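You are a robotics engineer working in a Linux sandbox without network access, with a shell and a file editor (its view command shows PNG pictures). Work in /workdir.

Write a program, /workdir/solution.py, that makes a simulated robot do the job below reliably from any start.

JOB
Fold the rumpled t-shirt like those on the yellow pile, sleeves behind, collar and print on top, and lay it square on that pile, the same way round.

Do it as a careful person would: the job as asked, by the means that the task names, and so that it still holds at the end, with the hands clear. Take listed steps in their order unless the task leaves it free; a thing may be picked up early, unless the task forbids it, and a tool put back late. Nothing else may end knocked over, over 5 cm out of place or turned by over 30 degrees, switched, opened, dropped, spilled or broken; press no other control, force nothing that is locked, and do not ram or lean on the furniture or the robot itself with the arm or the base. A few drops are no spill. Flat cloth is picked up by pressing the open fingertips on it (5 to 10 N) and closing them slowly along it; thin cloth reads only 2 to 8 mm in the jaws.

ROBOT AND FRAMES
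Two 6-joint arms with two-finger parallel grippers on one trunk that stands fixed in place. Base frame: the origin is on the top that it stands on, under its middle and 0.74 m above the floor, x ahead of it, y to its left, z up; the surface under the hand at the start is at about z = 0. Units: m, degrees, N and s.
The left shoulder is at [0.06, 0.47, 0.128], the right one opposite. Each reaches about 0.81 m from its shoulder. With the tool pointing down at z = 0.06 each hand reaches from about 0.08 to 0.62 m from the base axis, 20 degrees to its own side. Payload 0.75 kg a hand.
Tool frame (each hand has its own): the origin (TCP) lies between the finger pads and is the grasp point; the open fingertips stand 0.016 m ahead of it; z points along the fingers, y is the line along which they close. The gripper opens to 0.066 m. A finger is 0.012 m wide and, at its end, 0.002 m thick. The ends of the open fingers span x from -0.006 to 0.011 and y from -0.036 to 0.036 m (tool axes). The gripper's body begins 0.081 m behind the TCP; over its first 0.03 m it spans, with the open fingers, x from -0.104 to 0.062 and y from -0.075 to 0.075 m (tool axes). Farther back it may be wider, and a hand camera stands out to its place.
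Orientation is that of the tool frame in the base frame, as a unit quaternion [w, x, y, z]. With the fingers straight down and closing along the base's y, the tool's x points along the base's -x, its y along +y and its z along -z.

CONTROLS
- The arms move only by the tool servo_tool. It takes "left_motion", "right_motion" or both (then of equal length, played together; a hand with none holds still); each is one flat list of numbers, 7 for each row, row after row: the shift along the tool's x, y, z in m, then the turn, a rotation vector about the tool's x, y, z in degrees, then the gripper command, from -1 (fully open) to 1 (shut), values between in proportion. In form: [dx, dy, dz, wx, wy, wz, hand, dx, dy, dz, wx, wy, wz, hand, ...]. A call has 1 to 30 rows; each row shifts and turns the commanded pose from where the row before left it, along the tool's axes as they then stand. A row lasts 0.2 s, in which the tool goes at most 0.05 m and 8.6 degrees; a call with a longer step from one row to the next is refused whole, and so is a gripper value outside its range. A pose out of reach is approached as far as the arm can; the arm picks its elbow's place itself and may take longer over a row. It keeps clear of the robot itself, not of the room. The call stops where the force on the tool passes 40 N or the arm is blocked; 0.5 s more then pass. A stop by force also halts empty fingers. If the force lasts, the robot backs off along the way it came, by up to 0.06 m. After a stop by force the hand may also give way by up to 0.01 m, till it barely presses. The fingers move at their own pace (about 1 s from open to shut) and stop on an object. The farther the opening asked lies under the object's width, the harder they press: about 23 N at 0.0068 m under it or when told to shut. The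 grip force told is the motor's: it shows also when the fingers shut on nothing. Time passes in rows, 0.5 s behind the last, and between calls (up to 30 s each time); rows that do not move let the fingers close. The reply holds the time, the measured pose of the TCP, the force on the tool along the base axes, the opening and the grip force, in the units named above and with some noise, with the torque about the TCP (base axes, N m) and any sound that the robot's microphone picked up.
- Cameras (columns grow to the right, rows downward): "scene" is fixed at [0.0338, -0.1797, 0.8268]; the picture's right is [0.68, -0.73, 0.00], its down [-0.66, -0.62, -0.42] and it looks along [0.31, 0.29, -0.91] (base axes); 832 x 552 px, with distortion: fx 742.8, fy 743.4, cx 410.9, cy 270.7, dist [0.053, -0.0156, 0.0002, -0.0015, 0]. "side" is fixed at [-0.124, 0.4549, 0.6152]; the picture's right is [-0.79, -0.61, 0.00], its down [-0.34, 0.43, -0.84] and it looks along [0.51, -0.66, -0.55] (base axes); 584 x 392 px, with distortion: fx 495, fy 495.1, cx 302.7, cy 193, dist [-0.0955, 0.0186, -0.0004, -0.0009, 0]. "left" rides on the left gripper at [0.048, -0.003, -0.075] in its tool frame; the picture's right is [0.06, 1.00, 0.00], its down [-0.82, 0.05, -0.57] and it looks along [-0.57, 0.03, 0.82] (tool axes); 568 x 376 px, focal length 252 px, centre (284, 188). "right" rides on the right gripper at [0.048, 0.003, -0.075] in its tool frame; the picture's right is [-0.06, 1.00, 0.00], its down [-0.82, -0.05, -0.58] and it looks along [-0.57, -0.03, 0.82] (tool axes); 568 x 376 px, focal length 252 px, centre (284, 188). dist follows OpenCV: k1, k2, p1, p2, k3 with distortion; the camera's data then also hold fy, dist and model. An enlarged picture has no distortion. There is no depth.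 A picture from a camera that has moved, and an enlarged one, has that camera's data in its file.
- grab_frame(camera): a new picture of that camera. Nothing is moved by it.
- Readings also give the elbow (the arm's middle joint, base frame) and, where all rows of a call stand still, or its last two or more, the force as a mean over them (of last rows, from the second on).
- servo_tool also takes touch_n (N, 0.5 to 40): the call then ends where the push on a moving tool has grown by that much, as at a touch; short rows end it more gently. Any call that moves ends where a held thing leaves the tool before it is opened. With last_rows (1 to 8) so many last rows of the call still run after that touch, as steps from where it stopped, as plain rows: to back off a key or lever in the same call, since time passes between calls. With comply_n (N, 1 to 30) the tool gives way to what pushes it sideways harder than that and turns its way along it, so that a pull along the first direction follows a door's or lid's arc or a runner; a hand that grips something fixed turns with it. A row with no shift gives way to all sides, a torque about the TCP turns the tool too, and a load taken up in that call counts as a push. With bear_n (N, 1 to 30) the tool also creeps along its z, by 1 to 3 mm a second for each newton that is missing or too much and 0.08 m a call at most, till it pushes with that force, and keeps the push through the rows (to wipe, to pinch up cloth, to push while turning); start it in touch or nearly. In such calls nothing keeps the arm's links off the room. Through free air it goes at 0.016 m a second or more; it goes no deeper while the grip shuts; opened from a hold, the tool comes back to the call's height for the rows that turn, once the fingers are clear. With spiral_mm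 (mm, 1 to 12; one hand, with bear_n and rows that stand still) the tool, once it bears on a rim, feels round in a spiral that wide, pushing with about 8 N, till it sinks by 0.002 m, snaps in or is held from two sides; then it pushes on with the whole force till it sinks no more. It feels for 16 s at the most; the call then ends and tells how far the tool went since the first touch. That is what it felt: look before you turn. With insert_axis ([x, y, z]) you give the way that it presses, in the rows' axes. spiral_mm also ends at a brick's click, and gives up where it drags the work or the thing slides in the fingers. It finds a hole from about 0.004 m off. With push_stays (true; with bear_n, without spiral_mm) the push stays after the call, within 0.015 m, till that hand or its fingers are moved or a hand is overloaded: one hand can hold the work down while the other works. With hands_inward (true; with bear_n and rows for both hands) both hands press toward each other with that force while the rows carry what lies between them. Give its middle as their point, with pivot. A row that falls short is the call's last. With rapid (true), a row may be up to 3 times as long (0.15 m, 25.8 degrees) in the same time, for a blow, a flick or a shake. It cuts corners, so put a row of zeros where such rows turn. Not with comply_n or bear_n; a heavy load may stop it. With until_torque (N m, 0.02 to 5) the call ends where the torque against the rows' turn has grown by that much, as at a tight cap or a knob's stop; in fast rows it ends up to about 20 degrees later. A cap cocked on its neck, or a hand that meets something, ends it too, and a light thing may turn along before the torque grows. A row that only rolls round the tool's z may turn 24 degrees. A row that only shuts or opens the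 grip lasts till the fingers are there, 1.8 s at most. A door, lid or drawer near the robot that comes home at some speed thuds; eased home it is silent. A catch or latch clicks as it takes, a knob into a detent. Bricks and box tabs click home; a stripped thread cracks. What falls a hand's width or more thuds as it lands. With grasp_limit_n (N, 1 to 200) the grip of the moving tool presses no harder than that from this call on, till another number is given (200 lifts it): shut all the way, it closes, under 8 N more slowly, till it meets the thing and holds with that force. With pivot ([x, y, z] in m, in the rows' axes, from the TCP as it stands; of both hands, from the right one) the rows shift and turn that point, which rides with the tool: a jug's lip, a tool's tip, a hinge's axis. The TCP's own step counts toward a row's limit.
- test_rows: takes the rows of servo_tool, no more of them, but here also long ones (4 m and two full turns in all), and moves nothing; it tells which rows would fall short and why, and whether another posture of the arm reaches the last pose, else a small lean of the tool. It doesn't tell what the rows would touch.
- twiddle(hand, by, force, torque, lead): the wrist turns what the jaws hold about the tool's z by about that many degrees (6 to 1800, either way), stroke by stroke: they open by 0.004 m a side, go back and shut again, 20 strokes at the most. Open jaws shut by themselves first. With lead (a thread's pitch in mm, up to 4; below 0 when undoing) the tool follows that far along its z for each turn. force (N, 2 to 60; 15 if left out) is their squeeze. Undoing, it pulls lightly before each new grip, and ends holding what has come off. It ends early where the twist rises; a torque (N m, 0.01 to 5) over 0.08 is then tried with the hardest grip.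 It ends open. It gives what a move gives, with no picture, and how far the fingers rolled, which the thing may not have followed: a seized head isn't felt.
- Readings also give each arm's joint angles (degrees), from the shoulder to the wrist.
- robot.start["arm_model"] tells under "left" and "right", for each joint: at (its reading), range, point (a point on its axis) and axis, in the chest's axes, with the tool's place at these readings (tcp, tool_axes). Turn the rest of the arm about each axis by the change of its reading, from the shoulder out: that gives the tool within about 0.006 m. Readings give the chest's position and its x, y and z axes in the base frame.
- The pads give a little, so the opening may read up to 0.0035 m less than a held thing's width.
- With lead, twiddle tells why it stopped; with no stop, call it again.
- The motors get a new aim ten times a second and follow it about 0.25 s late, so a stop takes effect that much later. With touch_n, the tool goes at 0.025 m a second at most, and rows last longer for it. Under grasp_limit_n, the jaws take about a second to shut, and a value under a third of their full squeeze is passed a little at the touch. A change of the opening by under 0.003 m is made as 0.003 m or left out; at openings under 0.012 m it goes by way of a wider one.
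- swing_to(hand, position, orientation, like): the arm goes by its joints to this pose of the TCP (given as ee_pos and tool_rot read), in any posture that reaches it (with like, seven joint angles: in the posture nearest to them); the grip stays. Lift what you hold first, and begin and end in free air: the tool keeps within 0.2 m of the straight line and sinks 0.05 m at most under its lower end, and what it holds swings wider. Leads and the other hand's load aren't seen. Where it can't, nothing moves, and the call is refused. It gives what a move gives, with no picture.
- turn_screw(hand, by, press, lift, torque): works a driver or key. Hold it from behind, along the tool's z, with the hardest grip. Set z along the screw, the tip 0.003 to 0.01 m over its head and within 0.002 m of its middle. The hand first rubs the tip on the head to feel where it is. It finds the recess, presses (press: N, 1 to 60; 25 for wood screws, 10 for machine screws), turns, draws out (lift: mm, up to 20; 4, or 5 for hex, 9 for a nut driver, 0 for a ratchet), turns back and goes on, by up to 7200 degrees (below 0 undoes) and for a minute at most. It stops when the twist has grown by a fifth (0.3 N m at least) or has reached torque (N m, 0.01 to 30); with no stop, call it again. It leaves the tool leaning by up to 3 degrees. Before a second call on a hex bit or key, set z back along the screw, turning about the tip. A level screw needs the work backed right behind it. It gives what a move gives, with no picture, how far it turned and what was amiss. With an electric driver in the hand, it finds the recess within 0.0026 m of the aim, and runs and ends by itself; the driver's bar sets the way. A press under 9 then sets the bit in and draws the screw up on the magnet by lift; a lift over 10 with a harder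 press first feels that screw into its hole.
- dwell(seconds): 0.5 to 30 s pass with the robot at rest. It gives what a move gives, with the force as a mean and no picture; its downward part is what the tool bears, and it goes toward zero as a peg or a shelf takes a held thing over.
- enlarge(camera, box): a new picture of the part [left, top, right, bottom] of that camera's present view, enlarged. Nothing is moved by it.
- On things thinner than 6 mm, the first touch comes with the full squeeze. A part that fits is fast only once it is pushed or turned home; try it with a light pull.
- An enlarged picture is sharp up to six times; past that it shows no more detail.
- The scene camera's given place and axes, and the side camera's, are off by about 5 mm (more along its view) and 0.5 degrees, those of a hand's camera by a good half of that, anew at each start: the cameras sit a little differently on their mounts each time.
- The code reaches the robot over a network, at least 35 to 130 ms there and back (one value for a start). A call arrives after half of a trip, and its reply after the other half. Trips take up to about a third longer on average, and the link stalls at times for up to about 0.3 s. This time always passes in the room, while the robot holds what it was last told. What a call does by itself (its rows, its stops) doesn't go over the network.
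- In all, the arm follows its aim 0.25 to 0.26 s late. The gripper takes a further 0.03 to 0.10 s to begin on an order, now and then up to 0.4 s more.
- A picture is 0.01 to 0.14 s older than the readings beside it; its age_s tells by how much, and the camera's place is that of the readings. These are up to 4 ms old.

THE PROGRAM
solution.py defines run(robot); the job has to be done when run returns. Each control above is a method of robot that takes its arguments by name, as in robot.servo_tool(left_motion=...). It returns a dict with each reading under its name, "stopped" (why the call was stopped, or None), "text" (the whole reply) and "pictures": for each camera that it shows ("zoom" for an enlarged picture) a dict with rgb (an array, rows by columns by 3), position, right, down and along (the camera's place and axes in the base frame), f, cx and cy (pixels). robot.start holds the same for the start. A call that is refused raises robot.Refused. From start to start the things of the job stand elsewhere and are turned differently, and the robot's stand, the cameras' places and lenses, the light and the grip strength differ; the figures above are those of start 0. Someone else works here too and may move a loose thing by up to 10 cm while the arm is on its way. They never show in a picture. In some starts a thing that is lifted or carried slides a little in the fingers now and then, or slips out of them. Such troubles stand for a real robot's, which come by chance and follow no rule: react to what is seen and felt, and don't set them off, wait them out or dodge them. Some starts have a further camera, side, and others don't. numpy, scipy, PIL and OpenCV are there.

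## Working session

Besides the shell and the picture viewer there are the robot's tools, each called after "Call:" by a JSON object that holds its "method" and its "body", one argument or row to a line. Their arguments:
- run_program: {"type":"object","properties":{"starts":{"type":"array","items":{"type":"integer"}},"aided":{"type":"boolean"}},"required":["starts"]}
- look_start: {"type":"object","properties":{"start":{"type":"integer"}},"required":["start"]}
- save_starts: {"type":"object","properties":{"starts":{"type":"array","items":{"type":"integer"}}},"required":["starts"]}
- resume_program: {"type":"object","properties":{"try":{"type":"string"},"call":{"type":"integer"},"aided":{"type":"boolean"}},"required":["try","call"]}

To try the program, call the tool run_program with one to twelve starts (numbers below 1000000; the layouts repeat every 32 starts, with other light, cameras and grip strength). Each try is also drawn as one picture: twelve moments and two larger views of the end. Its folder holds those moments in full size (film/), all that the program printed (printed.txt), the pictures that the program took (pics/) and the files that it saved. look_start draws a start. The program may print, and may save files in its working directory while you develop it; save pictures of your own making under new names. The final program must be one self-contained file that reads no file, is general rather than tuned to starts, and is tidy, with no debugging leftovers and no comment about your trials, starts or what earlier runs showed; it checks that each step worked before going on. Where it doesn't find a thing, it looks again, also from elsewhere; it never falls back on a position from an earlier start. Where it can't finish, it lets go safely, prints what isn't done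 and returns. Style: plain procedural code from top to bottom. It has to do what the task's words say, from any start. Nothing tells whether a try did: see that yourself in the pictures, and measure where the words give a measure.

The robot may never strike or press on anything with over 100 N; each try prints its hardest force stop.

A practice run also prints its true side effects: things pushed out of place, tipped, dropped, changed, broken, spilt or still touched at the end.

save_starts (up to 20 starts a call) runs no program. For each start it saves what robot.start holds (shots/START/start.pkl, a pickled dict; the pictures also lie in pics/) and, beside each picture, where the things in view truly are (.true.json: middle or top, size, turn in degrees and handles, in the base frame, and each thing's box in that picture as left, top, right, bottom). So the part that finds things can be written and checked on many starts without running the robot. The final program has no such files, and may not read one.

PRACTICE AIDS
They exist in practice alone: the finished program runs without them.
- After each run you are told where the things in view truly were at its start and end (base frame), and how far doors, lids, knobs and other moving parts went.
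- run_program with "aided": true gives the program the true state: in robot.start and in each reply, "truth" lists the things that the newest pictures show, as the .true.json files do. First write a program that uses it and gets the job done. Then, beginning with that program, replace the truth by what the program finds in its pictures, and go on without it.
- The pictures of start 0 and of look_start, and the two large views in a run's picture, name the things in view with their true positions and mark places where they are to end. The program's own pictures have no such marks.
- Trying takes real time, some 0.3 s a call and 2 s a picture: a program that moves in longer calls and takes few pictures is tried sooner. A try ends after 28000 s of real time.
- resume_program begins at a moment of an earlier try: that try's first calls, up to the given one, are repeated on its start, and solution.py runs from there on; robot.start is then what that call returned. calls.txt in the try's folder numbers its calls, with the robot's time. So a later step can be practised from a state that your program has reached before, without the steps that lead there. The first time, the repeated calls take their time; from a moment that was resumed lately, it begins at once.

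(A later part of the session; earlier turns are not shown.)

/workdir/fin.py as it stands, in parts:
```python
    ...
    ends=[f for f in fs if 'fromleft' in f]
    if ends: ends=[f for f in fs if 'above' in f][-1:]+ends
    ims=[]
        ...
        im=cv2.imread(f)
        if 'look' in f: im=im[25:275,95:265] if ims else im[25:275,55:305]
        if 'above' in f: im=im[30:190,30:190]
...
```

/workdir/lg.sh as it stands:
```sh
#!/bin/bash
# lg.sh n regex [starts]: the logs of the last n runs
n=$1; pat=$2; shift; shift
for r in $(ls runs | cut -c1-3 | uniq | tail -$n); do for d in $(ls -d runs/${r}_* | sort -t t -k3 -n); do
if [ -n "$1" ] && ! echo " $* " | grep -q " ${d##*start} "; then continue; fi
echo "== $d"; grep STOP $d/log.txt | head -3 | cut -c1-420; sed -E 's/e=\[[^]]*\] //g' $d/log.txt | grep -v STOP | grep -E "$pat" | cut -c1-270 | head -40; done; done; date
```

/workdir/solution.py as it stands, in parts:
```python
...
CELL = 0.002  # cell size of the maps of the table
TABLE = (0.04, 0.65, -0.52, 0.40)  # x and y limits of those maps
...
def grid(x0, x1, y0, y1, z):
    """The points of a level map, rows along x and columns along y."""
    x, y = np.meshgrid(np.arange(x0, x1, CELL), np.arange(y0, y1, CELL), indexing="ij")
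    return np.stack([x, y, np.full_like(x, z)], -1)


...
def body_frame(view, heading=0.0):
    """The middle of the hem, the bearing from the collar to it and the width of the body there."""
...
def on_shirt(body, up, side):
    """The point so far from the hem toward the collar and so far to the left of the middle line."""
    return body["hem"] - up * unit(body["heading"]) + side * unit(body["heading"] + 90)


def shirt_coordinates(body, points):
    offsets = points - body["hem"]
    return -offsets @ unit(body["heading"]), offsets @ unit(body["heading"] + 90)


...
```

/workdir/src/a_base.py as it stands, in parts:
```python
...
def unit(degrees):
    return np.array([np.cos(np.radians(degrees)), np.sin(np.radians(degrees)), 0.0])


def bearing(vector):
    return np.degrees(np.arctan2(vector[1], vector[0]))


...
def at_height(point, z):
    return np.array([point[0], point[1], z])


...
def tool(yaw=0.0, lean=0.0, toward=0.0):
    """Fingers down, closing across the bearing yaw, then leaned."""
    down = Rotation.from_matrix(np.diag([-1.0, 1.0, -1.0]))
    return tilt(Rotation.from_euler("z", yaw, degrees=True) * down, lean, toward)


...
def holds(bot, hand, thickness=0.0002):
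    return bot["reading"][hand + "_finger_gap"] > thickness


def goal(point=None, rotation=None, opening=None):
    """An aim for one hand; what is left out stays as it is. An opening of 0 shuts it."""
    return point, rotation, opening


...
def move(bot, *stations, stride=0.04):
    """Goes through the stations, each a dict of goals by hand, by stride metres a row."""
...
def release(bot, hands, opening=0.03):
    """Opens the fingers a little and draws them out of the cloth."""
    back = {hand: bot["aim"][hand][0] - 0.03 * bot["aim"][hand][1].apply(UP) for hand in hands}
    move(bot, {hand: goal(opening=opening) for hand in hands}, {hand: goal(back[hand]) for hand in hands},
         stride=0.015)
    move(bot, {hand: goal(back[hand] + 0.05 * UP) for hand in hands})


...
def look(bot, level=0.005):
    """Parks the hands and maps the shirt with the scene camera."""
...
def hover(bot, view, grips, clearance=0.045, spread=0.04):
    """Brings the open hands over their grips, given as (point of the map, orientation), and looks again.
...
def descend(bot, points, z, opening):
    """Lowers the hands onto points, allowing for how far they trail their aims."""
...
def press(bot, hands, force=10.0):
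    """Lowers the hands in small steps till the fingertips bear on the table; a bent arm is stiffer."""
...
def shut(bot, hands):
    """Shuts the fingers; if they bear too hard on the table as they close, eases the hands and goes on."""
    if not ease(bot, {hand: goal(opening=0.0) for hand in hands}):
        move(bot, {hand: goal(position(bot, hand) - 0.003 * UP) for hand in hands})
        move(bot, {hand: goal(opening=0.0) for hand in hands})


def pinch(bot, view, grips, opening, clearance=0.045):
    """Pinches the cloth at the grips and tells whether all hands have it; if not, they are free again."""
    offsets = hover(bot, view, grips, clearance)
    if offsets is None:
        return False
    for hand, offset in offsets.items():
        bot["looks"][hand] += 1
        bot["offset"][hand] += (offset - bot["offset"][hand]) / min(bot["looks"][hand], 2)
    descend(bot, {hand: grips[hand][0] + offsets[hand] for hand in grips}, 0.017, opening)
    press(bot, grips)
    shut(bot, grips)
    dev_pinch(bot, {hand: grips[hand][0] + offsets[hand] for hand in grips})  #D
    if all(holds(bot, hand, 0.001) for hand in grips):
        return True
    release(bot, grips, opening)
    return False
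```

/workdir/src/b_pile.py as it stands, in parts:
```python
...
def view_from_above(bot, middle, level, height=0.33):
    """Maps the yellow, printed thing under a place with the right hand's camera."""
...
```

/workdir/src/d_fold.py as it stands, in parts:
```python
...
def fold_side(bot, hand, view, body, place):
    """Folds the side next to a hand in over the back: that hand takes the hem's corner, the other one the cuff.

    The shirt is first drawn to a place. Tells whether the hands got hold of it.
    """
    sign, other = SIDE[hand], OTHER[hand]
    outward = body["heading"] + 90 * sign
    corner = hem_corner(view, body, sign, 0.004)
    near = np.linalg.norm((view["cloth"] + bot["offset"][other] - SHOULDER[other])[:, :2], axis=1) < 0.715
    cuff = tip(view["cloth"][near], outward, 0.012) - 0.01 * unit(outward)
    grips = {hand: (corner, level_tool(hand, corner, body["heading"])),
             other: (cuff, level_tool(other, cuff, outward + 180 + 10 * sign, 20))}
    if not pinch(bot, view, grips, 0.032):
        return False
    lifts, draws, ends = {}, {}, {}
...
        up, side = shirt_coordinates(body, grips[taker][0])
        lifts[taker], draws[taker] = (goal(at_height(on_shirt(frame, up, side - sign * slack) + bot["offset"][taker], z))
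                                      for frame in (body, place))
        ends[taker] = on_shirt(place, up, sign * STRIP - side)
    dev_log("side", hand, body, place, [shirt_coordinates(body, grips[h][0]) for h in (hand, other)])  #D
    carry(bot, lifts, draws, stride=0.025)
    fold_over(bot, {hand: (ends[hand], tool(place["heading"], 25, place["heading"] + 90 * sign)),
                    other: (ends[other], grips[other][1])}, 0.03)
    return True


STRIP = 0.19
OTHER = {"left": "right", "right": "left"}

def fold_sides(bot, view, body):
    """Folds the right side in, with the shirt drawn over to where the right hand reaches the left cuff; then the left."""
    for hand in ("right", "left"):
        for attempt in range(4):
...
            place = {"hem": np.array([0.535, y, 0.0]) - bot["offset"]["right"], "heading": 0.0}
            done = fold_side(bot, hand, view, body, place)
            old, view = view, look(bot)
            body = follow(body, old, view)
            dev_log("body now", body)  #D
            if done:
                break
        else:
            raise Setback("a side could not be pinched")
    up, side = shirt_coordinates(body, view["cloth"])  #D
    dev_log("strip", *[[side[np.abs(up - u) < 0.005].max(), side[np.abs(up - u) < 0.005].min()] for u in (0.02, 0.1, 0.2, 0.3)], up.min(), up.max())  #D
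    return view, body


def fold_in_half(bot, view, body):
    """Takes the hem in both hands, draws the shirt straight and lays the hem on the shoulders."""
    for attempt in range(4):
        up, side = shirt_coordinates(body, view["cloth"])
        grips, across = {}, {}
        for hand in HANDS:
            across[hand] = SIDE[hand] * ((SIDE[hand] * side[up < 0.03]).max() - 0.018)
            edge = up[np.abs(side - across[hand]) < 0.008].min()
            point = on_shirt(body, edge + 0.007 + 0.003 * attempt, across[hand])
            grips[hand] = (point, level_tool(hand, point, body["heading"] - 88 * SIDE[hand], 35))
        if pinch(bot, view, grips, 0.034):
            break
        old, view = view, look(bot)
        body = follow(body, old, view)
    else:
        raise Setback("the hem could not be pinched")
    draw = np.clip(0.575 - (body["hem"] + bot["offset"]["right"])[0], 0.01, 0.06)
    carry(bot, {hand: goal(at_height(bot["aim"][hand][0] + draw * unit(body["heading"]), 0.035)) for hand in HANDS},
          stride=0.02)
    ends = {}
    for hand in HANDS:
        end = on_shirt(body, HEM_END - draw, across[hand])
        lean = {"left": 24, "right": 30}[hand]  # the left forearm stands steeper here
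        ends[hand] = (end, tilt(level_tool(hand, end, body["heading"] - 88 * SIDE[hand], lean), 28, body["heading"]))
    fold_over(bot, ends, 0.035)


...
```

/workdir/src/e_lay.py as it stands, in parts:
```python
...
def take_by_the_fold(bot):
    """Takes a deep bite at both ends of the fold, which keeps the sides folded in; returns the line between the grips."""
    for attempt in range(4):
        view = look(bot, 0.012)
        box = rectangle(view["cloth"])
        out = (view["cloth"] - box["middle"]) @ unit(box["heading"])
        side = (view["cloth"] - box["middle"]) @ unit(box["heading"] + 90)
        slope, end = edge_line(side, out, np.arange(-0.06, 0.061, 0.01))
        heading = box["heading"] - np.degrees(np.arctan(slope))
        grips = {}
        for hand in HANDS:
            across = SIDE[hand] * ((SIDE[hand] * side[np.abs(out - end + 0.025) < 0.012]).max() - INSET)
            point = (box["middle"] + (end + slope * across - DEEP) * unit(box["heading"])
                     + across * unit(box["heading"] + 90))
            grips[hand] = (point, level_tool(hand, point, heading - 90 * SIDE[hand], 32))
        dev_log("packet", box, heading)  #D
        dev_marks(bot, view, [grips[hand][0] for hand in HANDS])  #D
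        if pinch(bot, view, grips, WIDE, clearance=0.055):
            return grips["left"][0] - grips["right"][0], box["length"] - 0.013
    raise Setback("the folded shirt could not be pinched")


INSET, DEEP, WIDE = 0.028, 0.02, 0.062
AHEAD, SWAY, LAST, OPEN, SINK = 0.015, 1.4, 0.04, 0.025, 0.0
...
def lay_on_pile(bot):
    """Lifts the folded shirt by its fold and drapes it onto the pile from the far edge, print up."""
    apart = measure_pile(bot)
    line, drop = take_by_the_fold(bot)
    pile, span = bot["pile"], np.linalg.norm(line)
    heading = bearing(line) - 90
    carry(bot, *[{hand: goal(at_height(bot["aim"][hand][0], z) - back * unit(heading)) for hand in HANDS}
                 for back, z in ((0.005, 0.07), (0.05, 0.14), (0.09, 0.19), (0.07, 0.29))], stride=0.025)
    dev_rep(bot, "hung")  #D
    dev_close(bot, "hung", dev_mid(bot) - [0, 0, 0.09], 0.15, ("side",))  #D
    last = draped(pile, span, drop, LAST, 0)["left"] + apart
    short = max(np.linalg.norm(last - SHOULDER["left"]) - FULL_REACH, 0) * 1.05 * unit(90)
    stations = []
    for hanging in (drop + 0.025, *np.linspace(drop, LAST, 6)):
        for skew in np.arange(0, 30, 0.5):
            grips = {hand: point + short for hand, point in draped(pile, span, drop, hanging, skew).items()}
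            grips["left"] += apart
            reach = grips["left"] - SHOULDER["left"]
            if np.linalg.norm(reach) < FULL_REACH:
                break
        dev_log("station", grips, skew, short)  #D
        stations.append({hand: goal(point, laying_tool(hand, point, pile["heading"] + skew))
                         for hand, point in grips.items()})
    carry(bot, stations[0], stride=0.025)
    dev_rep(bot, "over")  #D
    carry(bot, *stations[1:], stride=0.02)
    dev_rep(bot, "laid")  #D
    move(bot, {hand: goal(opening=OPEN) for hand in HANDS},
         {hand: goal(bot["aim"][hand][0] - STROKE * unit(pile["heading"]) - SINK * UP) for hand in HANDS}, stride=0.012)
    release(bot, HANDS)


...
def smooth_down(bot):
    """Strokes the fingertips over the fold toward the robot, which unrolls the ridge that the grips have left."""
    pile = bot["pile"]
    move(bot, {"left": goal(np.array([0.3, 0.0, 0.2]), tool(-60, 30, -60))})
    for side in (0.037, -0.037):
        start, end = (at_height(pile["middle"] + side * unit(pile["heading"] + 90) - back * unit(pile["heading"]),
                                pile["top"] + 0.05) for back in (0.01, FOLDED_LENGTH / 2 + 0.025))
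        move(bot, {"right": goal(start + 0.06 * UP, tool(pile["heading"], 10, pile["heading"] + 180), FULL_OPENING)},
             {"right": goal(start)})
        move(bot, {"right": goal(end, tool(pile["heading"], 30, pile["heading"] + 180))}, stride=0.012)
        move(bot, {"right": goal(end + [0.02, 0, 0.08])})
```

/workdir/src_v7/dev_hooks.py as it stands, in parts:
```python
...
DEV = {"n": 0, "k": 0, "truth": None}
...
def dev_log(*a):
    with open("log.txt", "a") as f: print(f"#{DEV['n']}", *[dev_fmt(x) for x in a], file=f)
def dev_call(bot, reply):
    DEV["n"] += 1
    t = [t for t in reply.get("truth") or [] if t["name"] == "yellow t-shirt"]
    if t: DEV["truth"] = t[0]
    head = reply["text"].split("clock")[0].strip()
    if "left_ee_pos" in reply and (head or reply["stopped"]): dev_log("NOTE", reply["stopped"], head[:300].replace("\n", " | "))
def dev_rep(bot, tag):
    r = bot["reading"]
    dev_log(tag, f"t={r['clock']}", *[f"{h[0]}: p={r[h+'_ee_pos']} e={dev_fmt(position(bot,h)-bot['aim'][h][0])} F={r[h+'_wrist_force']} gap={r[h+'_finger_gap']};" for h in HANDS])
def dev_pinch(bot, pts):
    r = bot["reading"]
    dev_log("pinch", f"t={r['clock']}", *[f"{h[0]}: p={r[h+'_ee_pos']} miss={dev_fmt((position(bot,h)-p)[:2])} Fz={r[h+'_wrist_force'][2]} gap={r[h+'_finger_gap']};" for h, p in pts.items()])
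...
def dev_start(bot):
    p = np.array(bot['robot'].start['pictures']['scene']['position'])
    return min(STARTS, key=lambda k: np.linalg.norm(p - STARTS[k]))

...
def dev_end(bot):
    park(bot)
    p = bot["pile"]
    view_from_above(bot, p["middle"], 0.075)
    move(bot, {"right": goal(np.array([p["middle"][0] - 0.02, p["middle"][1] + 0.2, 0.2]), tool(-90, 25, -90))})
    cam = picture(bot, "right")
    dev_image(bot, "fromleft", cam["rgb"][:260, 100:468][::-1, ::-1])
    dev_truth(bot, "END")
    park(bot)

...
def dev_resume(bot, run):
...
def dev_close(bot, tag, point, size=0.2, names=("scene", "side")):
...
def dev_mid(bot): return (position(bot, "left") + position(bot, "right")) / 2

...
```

View /workdir/v/a.png

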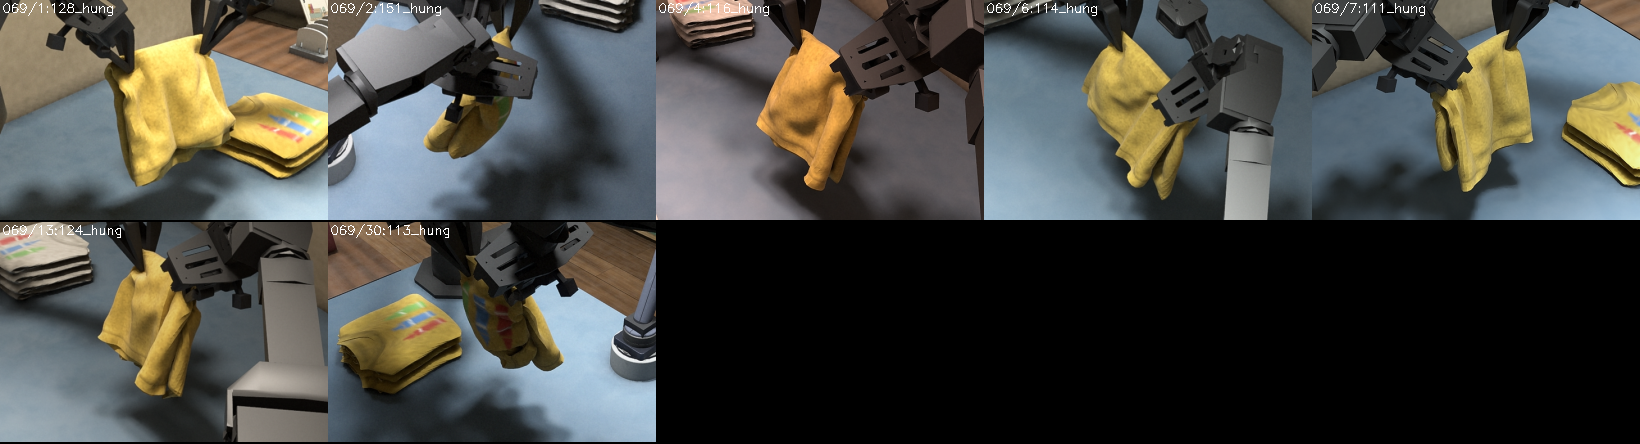

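```bash
cd /workdir && python3 - <<'EOF'
import glob,re,numpy as np
for d in sorted(glob.glob('runs/06[3-9]_*')):
    L=open(d+'/log.txt').read()
    b=re.findall(r'body \{hem=(\[.*?\]) heading=(\S+)',L); c=re.findall(r'crease (\S+)',L); f=re.findall(r'flat \{hem=(\[.*?\]) heading=(\S+) width=(\S+) length=([\d.]+)',L)
    if b and f: print(d[5:],'crease',c[0],'hem0',b[-1][0][:15],b[-1][1][:5],'hem1',f[0][0][:15],f[0][1][:5],'dx %.3f'%(eval(f[0][0])[0]-eval(b[-1][0])[0]),'len',f[0][3])
EOF
python3 - <<'EOF'
import glob,cv2,numpy as np
r=[]
for s in (1,2,4,6,7,13,22,30):
    fs=[f for f in sorted(glob.glob(f'/workdir/runs/069_start{s}/d*look.png'))][2:4]
    ims=[cv2.imread(f)[25:285,50:320] for f in fs]
    cv2.putText(ims[0],str(s),(2,12),0,.45,(255,255,255),1)
    r.append(cv2.resize(np.vstack(ims),None,fx=.85,fy=.85))
cv2.imwrite('/workdir/v/a.png',np.hstack(r))
EOF
```

```text
064_start1 crease 0.2760 hem0 [0.4675, 0.046, -3.25 hem1 [0.5351, 0.0342 -5.32 dx 0.068 len 0.3836
064_start22 crease 0.2708 hem0 [0.4702, 0.0733 -9.13 hem1 [0.5403, 0.0537 -10.6 dx 0.070 len 0.3815
064_start30 crease 0.2724 hem0 [0.4938, 0.0724 -1.17 hem1 [0.5317, 0.0356 -2.20 dx 0.038 len 0.3663
064_start4 crease 0.2648 hem0 [0.4627, 0.039, -3.99 hem1 [0.5329, 0.0414 -2.29 dx 0.070 len 0.3688
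064_start6 crease 0.2738 hem0 [0.4629, 0.0447 -2.78 hem1 [0.54, 0.0295,  -0.72 dx 0.077 len 0.3854
065_start1 crease 0.2739 hem0 [0.4667, 0.0455 -4.98 hem1 [0.5341, 0.0356 -5.14 dx 0.067 len 0.3734
065_start13 crease 0.2667 hem0 [0.4588, 0.035, 1.074 hem1 [0.546, 0.032,  0.000 dx 0.087 len 0.3840
065_start2 crease 0.2739 hem0 [0.4642, 0.0967 -6.70 hem1 [0.5402, 0.0568 -11.8 dx 0.076 len 0.3663
065_start22 crease 0.2717 hem0 [0.4712, 0.0715 -9.70 hem1 [0.5403, 0.057, -8.16 dx 0.069 len 0.3904
065_start30 crease 0.2729 hem0 [0.488, 0.0744, -0.81 hem1 [0.536, 0.0305, -4.10 dx 0.048 len 0.3836
065_start4 crease 0.2719 hem0 [0.4811, 0.0424 -2.70 hem1 [0.5377, 0.0382 -1.75 dx 0.057 len 0.3643
065_start6 crease 0.2749 hem0 [0.4631, 0.045, -5.86 hem1 [0.5483, 0.0323 -2.37 dx 0.085 len 0.3867
065_start7 crease 0.2656 hem0 [0.4643, 0.0767 -5.46 hem1 [0.538, 0.0502, -11.3 dx 0.074 len 0.3801
069_start1 crease 0.2722 hem0 [0.4635, 0.0525 -2.55 hem1 [0.5354, 0.0359 -2.64 dx 0.072 len 0.3677
069_start13 crease 0.2656 hem0 [0.456, 0.0259, -0.35 hem1 [0.54, 0.028, 0 0.000 dx 0.084 len 0.3700
069_start2 crease 0.2730 hem0 [0.4714, 0.0873 -6.46 hem1 [0.54, 0.0582,  -11.3 dx 0.069 len 0.3691
069_start22 crease 0.2743 hem0 [0.4735, 0.0894 -9.35 hem1 [0.5281, 0.0526 -9.09 dx 0.055 len 0.3682
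069_start30 crease 0.2756 hem0 [0.4891, 0.0633 -2.30 hem1 [0.5417, 0.0368 -2.92 dx 0.053 len 0.3644
069_start4 crease 0.2695 hem0 [0.4709, 0.0481 -2.86 hem1 [0.5424, 0.0392 -2.14 dx 0.072 len 0.3870
069_start6 crease 0.2749 hem0 [0.464, 0.0479, -2.81 hem1 [0.5476, 0.0251 -3.27 dx 0.084 len 0.3809
069_start7 crease 0.2640 hem0 [0.4566, 0.0769 -6.20 hem1 [0.5348, 0.0482 -9.93 dx 0.078 len 0.3775
```

View /workdir/v/a.png

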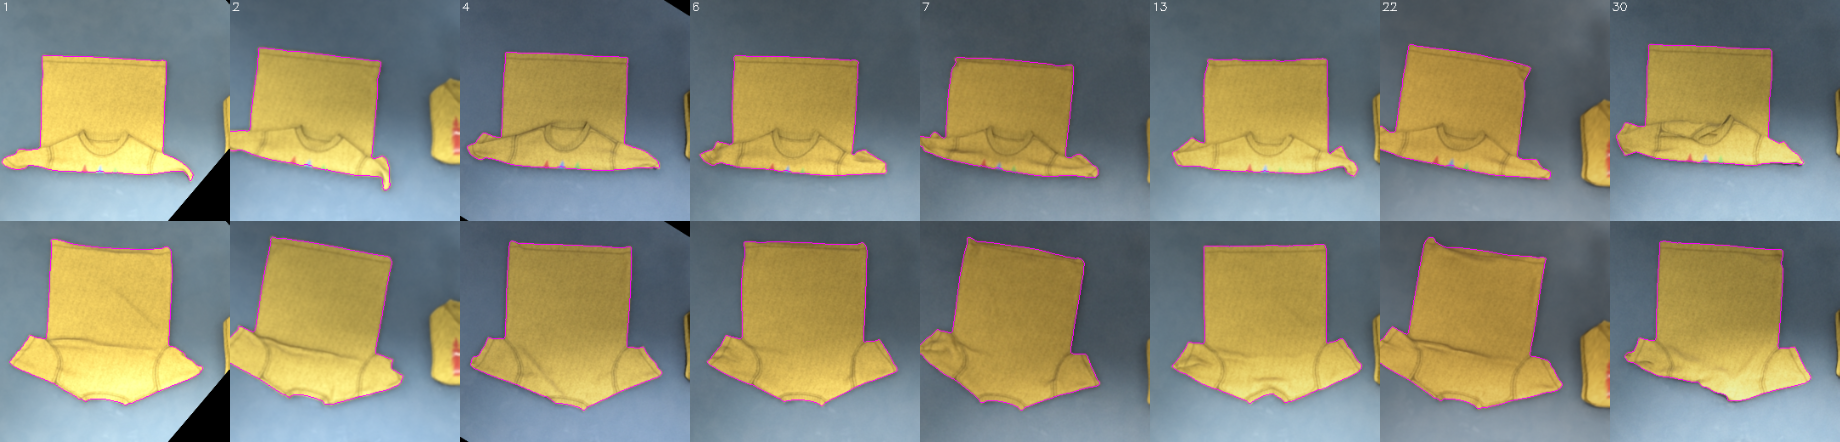

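```bash
cd /workdir && python3 - <<'EOF'
p='/workdir/src/e_lay.py'; s=open(p).read()
s=s.replace('''    dev_rep(bot, "hung")  #D
    dev_close(bot, "hung", dev_mid(bot) - [0, 0, 0.09], 0.15, ("side",))  #D
''','''    dev_rep(bot, "hung")  #D
''')
s=s.replace('''    dev_rep(bot, "laid")  #D
''','''    dev_rep(bot, "laid"); dev_pile_shot(bot, "laid")  #D
''')
s=s.replace('''    for side in (0.037, -0.037):
''','''    for side in (0.037, -0.037):
        dev_pile_shot(bot, "stroke")  #D
''')
open(p,'w').write(s)
p='/workdir/src/dev_hooks.py'; s=open(p).read()
s+='''
SHOTS = False
def dev_pile_shot(bot, tag):
    if SHOTS: dev_close(bot, tag, at_height(bot["pile"]["middle"], 0.08), 0.16, ("side",) if "side" in bot["cameras"] and dev_start(bot) not in (2,) else ("scene",))
'''
s=s.replace('''    view_from_above(bot, p["middle"], 0.075)
''','''    view_from_above(bot, p["middle"], 0.075)
    dev_boxes(bot)
''')
s=s.replace('''    if t: DEV["truth"] = t[0]
''','''    if t: DEV["truth"] = t[0]; DEV["reply"] = reply
''')
s+='''
def dev_boxes(bot):
    """Edges of the laid shirt beyond those of the pile (far, near, left, right), in mm, by the true boxes."""
    r = DEV.get("reply")
    if not r or "right" not in r["pictures"]: return
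    cam = r["pictures"]["right"]
    def edges(t, z):
        l, u, rr, d = t["box"]; out = []
        for (x, y), k in ((((l + rr) / 2, u), 0), (((l + rr) / 2, d), 0), ((l, (u + d) / 2), 1), ((rr, (u + d) / 2), 1)):
            ray = np.array(cam["along"]) + (x - cam["cx"]) / cam["f"] * np.array(cam["right"]) + (y - cam["cy"]) / cam["f"] * np.array(cam["down"])
            out.append((np.array(cam["position"]) + ray * (z - cam["position"][2]) / ray[2])[k])
        return np.array(out)
    top = [t for t in r["truth"] if t["name"] == "folded yellow t-shirt" and t["centre"][2] > 0.045]
    if top and "box" in top[0] and "box" in DEV["truth"]:
        dev_log("END edges far near left right", np.round(1000 * (edges(DEV["truth"], 0.078) - edges(top[0], 0.058)) * [1, -1, 1, -1]))
'''
open(p,'w').write(s)
EOF
cat > src/exp15.txt <<'EOF'

SHOTS = True
def work(bot):
    dev_resume(bot, "069")
    lay_on_pile(bot)
    smooth_down(bot)
    dev_end(bot)
EOF
./mk.sh exp15.txt; grep -n "^8[6-9] \|^9[0-2] " runs/069_start30/calls.txt | cut -c1-80; grep folded runs/069_start30/log.txt | tail -1 | cut -c1-30
```

```text
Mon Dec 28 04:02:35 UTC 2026
86:86 142.2 s servo_tool
87:87 144.5 s servo_tool
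88:88 145.5 s servo_tool
89:89 148.9 s servo_tool
90:90 150.3 s servo_tool
91:91 150.4 s grab_frame
92:92 153.1 s servo_tool
#86 folded t=142.2 l: p=[0.197
```

Call:
{"method": "resume_program", "body": {
  "try": "069_start30",
  "call": 103,
  "aided": true
}}

```text
start 30: the program ran to its end; ended at 244 s after 46 calls; force stops 0; side effects: none; picture: runs/070_start30/film.png
truly, at the start (base frame, m): yellow t-shirt middle [0.333, 0.052, 0.023], its own corners (two of the hem, then the upper outer ends) [[0.423, 0.056, 0.002], [0.365, 0.126, 0.015], [0.293, 0.149, 0.011], [0.349, -0.054, 0.001]], the middle of its top edge [0.233, 0.104, 0.015], 24% lying open; folded yellow t-shirt middle [0.303, -0.315, 0.051], turned -90.0 degrees; folded yellow t-shirt middle [0.303, -0.321, 0.03], turned -89.0 degrees; folded white t-shirt middle [0.323, 0.507, 0.071], turned -91.0 degrees; folded yellow t-shirt middle [0.308, -0.316, 0.01], turned -91.0 degrees; folded white t-shirt middle [0.324, 0.504, 0.05], turned -90.0 degrees; folded white t-shirt middle [0.322, 0.499, 0.03], turned -89.0 degrees; folded white t-shirt middle [0.328, 0.505, 0.01], turned -91.0 degrees
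truly, at the end (base frame, m): yellow t-shirt middle [0.189, -0.312, 0.046], its own corners (two of the hem, then the upper outer ends) [[0.305, -0.242, 0.077], [0.22, -0.339, 0.075], [0.208, -0.325, 0.075], [0.187, -0.308, 0.051]], the middle of its top edge [0.211, -0.334, 0.091], 22% lying open; folded white t-shirt middle [0.323, 0.507, 0.071], turned -91.0 degrees; folded white t-shirt middle [0.324, 0.504, 0.05], turned -90.0 degrees; folded yellow t-shirt middle [0.303, -0.315, 0.051], turned -90.0 degrees; folded white t-shirt middle [0.322, 0.499, 0.03], turned -89.0 degrees; folded yellow t-shirt middle [0.303, -0.321, 0.03], turned -89.0 degrees; folded white t-shirt middle [0.328, 0.505, 0.01], turned -91.0 degrees; folded yellow t-shirt middle [0.308, -0.316, 0.01], turned -91.0 degrees; caddy cross wall middle [0.455, -0.713, 0.037], turned 0.0 degrees; marker plate middle [0.335, -0.74, 0.008], turned -90.0 degrees; caddy cross wall middle [0.455, -0.751, 0.037], turned 0.0 degrees; pink memo block middle [0.245, -0.78, 0.039], turned -90.0 degrees; cross wall holder middle [0.455, -0.77, 0.008], turned -90.0 degrees
```

```bash
cd /workdir && ./multi.py last 'marks|laid|stroke|fromleft|0[2-9]._above' 260; ./lg.sh 1 'station|laid|stroke|END|Setback:' | cut -c1-230
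```

```text
== runs/070_start30
#24 station {left=[0.4015, -0.2255, 0.2574] right=[0.4124, -0.3021, 0.2734]} 10.5000 [0.0, 0.0, 0.0]
#24 station {left=[0.4016, -0.2299, 0.2321] right=[0.4131, -0.3062, 0.2489]} 11.0000 [0.0, 0.0, 0.0]
#24 station {left=[0.3656, -0.2495, 0.2076] right=[0.3715, -0.3277, 0.2197]} 8.0000 [0.0, 0.0, 0.0]
#24 station {left=[0.3332, -0.2649, 0.1815] right=[0.3337, -0.3442, 0.1883]} 4.5000 [0.0, 0.0, 0.0]
#24 station {left=[0.3047, -0.2764, 0.1552] right=[0.2999, -0.3562, 0.1552]} 0.0000 [0.0, 0.0, 0.0]
#24 station {left=[0.2776, -0.2768, 0.1253] right=[0.2728, -0.3566, 0.1253]} 0.0000 [0.0, 0.0, 0.0]
#24 station {left=[0.2578, -0.2771, 0.0978] right=[0.253, -0.3568, 0.0978]} 0.0000 [0.0, 0.0, 0.0]
#26 laid t=212.4 l: p=[0.2688, -0.2759, 0.1016] F=[-1.8, 12.4, 6.1] gap=0.007; r: p=[0.2548, -0.3565, 0.1001] F=[12.2, -0.2, 3.6] gap=0.0076;
#28 laid hem [[0.33, -0.262, 0.065], [0.311, -0.326, 0.062]] cuffs [[0.334, -0.322, 0.062], [0.266, -0.306, 0.067]] neck [0.383, -0.318, 0.099] top 0.1240 corners [[0.229, -0.263], [0.226, -0.366], [0.392, -0.346], [0.314, -0.221]
#33 stroke hem [[0.328, -0.247, 0.066], [0.306, -0.329, 0.068]] cuffs [[0.326, -0.323, 0.062], [0.264, -0.304, 0.073]] neck [0.382, -0.325, 0.09] top 0.1230 corners [[0.198, -0.268], [0.215, -0.377], [0.378, -0.363], [0.32, -0.214
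#37 stroke hem [[0.313, -0.241, 0.072], [0.278, -0.331, 0.084]] cuffs [[0.294, -0.319, 0.086], [0.243, -0.305, 0.073]] neck [0.31, -0.325, 0.095] top 0.1130 corners [[0.157, -0.25], [0.163, -0.378], [0.33, -0.355], [0.304, -0.207]
#45 END hem [[0.305, -0.242, 0.077], [0.22, -0.339, 0.075]] cuffs [[0.208, -0.325, 0.075], [0.187, -0.308, 0.051]] neck [0.211, -0.334, 0.091] top 0.1120 corners [[0.125, -0.261], [0.139, -0.384], [0.271, -0.357], [0.301, -0.209]]
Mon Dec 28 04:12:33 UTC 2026
```

View /workdir/v/a.png

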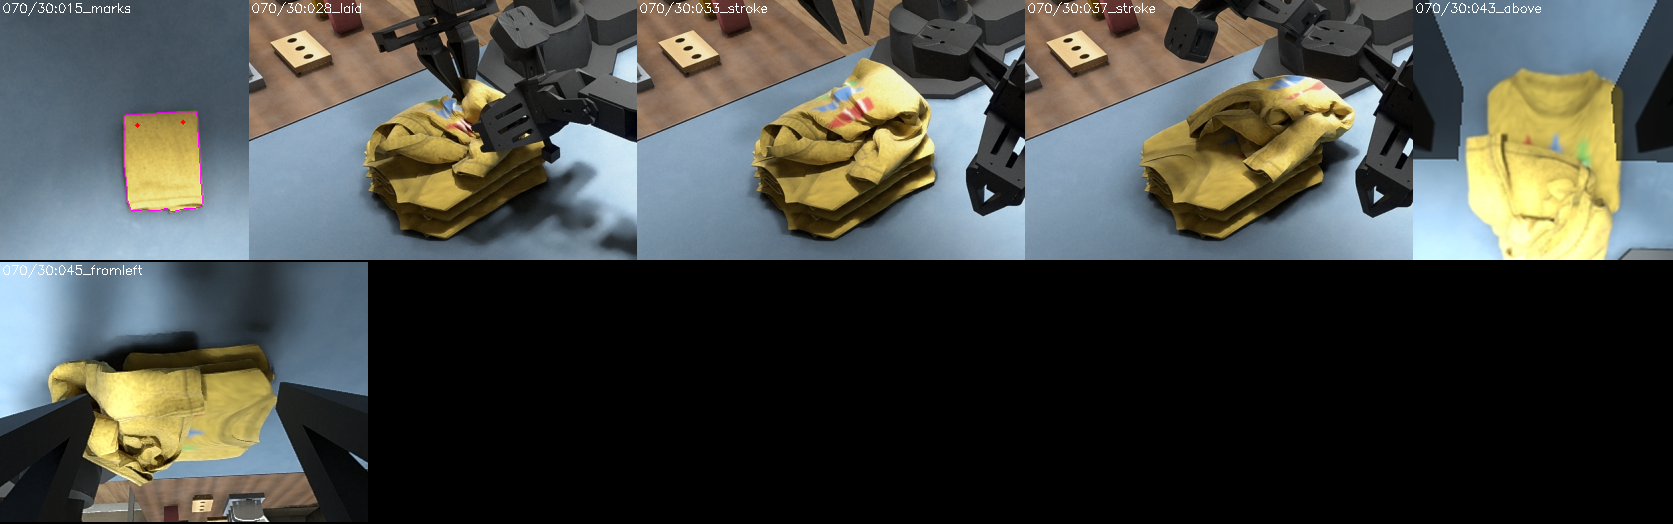

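```bash
cd /workdir && cat > flatf.py <<'EOF'
import glob,re,json,cv2,numpy as np,sys
from solution import *
import solution as S
S.dev_log=lambda *a:0
for d in sorted(glob.glob('runs/06[4-9]_*'))+sorted(glob.glob('runs/0[7-9]*')):
    L=open(d+'/log.txt').read()
    f=re.findall(r'#(\d+) flat',L)
    if not f or 'resumed' in L: continue
    im=cv2.imread(glob.glob(d+f'/d*_{int(f[0]):03d}_look.png')[0])[::-1,::-1,::-1]
    m=ndimage.binary_fill_holes((im==(255,0,255)).all(-1)); m=np.pad(m,((0,0),(100,0)))
    P=grid(*TABLE,0.005); v={'cloth':P[m]*[1,1,0]}
    b=body_frame(v,0); up,side=shirt_coordinates(b,v['cloth'])
    top=lambda s:up[np.abs(side-s)<0.004].max()
    print(d[5:].ljust(12),'w%.3f'%b['width'],'tops',[round(1000*top(s)) for s in (0.13,0.085,0.045,0,-0.045,-0.085,-0.13)],'cuffs',round(1000*side.max()),round(1000*side.min()),'area %.4f'%(m.sum()*CELL**2),'hemmiss %.4f'%(b['width']*0.1-((up<0.1)&(up>0)&(abs(side)<b['width']/2)).sum()*CELL**2))
EOF
python3 flatf.py
```

```text
064_start1   w0.284 tops [334, 356, 379, 373, 378, 365, 341] cuffs 222 -233 area 0.1150 hemmiss 0.0000
064_start22  w0.291 tops [340, 361, 379, 373, 380, 365, 343] cuffs 216 -233 area 0.1174 hemmiss 0.0002
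064_start30  w0.283 tops [323, 333, 342, 354, 366, 353, 335] cuffs 230 -219 area 0.1108 hemmiss 0.0003
064_start4   w0.282 tops [324, 346, 369, 353, 363, 352, 330] cuffs 210 -227 area 0.1112 hemmiss 0.0000
064_start6   w0.288 tops [338, 359, 385, 372, 385, 365, 342] cuffs 209 -225 area 0.1157 hemmiss 0.0001
065_start1   w0.283 tops [327, 351, 368, 362, 373, 360, 336] cuffs 224 -229 area 0.1141 hemmiss 0.0000
065_start13  w0.292 tops [334, 356, 382, 372, 382, 366, 340] cuffs 218 -224 area 0.1157 hemmiss 0.0008
065_start2   w0.288 tops [333, 348, 361, 352, 360, 357, 329] cuffs 214 -226 area 0.1109 hemmiss 0.0003
065_start22  w0.291 tops [340, 360, 383, 379, 386, 372, 344] cuffs 226 -229 area 0.1180 hemmiss 0.0001
065_start30  w0.288 tops [328, 341, 350, 371, 384, 363, 340] cuffs 224 -230 area 0.1164 hemmiss 0.0001
065_start4   w0.286 tops [322, 334, 355, 348, 362, 355, 332] cuffs 221 -229 area 0.1110 hemmiss 0.0000
065_start6   w0.284 tops [338, 358, 383, 373, 387, 367, 343] cuffs 228 -227 area 0.1171 hemmiss 0.0003
065_start7   w0.286 tops [334, 348, 358, 370, 376, 363, 338] cuffs 214 -230 area 0.1127 hemmiss 0.0005
069_start1   w0.284 tops [324, 346, 364, 356, 368, 354, 332] cuffs 228 -227 area 0.1127 hemmiss 0.0000
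069_start13  w0.288 tops [334, 350, 366, 352, 368, 358, 338] cuffs 218 -226 area 0.1136 hemmiss 0.0008
069_start2   w0.289 tops [335, 351, 366, 358, 362, 361, 338] cuffs 215 -224 area 0.1129 hemmiss 0.0004
069_start22  w0.289 tops [328, 350, 364, 356, 368, 356, 334] cuffs 229 -230 area 0.1151 hemmiss 0.0002
069_start30  w0.290 tops [315, 320, 325, 346, 364, 358, 340] cuffs 214 -226 area 0.1087 hemmiss 0.0002
069_start4   w0.289 tops [329, 346, 360, 375, 387, 366, 342] cuffs 224 -226 area 0.1153 hemmiss 0.0000
069_start6   w0.288 tops [336, 353, 369, 370, 376, 363, 337] cuffs 217 -230 area 0.1157 hemmiss 0.0003
069_start7   w0.285 tops [330, 350, 376, 367, 374, 358, 332] cuffs 213 -225 area 0.1117 hemmiss 0.0003
```

```bash
cd /workdir && python3 - <<'EOF'
p='/workdir/src/a_base.py'; s=open(p).read()
i=s.index('def pinch(bot')
s=s[:i]+'''def pinch(bot, view, grips, opening, clearance=0.045, thickness=0.0016):
    """Pinches the cloth at the grips and tells whether all hands have it; if not, they are free again.

    A hand that gets too little tries again farther in, rocked so that first one fingertip and then the other leads.
    """
    offsets = hover(bot, view, grips, clearance)
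    if offsets is None:
        return False
    for hand, offset in offsets.items():
        bot["looks"][hand] += 1
        bot["offset"][hand] += (offset - bot["offset"][hand]) / min(bot["looks"][hand], 2)
    points = {hand: grips[hand][0] + offsets[hand] for hand in grips}
    for rock in (5, -4, None):
        descend(bot, points, 0.017, opening)
        press(bot, points)
        shut(bot, points)
        dev_pinch(bot, points)  #D
        points = {hand: point for hand, point in points.items() if not holds(bot, hand, thickness)}
        if not points or rock is None:
            break
        again = {}
        for hand in points:
            point, rotation = grips[hand]
            inward = unit(bearing(view["cloth"][np.linalg.norm(view["cloth"] - point, axis=1) < 0.04].mean(0) - point))
            points[hand] = points[hand] + 0.004 * inward
            inner = np.sign(rotation.apply([0, 1, 0]) @ inward)
            again[hand] = goal(at_height(points[hand], 0.055), rotation * Rotation.from_euler("x", rock * inner, degrees=True))
        move(bot, {hand: goal(opening=opening) for hand in points}, again, stride=0.02)
    if points:
        release(bot, grips, opening)
    return not points
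'''
open(p,'w').write(s)

p='/workdir/src/d_fold.py'; s=open(p).read()
s=s.replace('''    for taker, z, slack in ((hand, 0.045, 0.008), (other, 0.11, 0.02)):
''','''    for taker, z, slack, width in ((hand, 0.045, 0.008, 0.194), (other, 0.11, 0.02, 0.21)):
''').replace("sign * STRIP - side","sign * width - side").replace("STRIP = 0.19\n","")
s=s.replace('''            y = -0.025 if hand == "right" else max(-0.02, bot["pile"]["middle"][1] + 0.305)
            place = {"hem": np.array([0.535, y, 0.0]) - bot["offset"]["right"], "heading": 0.0}
''','''            y = -0.012 if hand == "right" else bot["pile"]["middle"][1] + 0.305
            place = {"hem": np.array([0.535, y, 0.0]) - bot["offset"]["right"], "heading": 0.0}
            if hand == "left" and on_shirt(body, 0.25, 0)[1] > place["hem"][1] - 0.015:
                place = body
''')
s=s.replace("if pinch(bot, view, grips, 0.034):","if pinch(bot, view, grips, 0.034, thickness=0.002):")
open(p,'w').write(s)
p='/workdir/src/e_lay.py'; s=open(p).read()
s=s.replace("if pinch(bot, view, grips, WIDE, clearance=0.055):","if pinch(bot, view, grips, WIDE, clearance=0.055, thickness=0.0055):")
s=s.replace("INSET, DEEP, WIDE = 0.028, 0.02, 0.062","INSET, DEEP, WIDE = 0.022, 0.02, 0.062")
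s=s.replace('''        dev_pile_shot(bot, "stroke")  #D
''','''        if side > 0: dev_pile_shot(bot, "stroke")  #D
''').replace('; dev_pile_shot(bot, "laid")','')
open(p,'w').write(s)
p='/workdir/src/dev_hooks.py'; s=open(p).read()
s=s.replace("SHOTS = False","SHOTS = True")
open(p,'w').write(s)
p='/workdir/fin.py'; s=open(p).read()
s=s.replace("if ends: ends=[f for f in fs if 'above' in f][-1:]+ends","if ends: ends=[f for f in fs if 'stroke' in f]+[f for f in fs if 'above' in f][-1:]+ends")
s=s.replace("im[25:275,95:265]","im[25:275,110:290]")
open(p,'w').write(s)
EOF
python3 - <<'EOF'
from scipy.spatial.transform import Rotation
import numpy as np,sys
sys.path.insert(0,'/workdir')
from solution import tool
R=tool(0); r=R*Rotation.from_euler('x',5,degrees=True)
print(r.apply([0,0.016,0]))  # +y finger should go down
EOF
./mk.sh exp9.txt
```

```text
[ 0.          0.01593912 -0.00139449]
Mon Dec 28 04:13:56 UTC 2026
```

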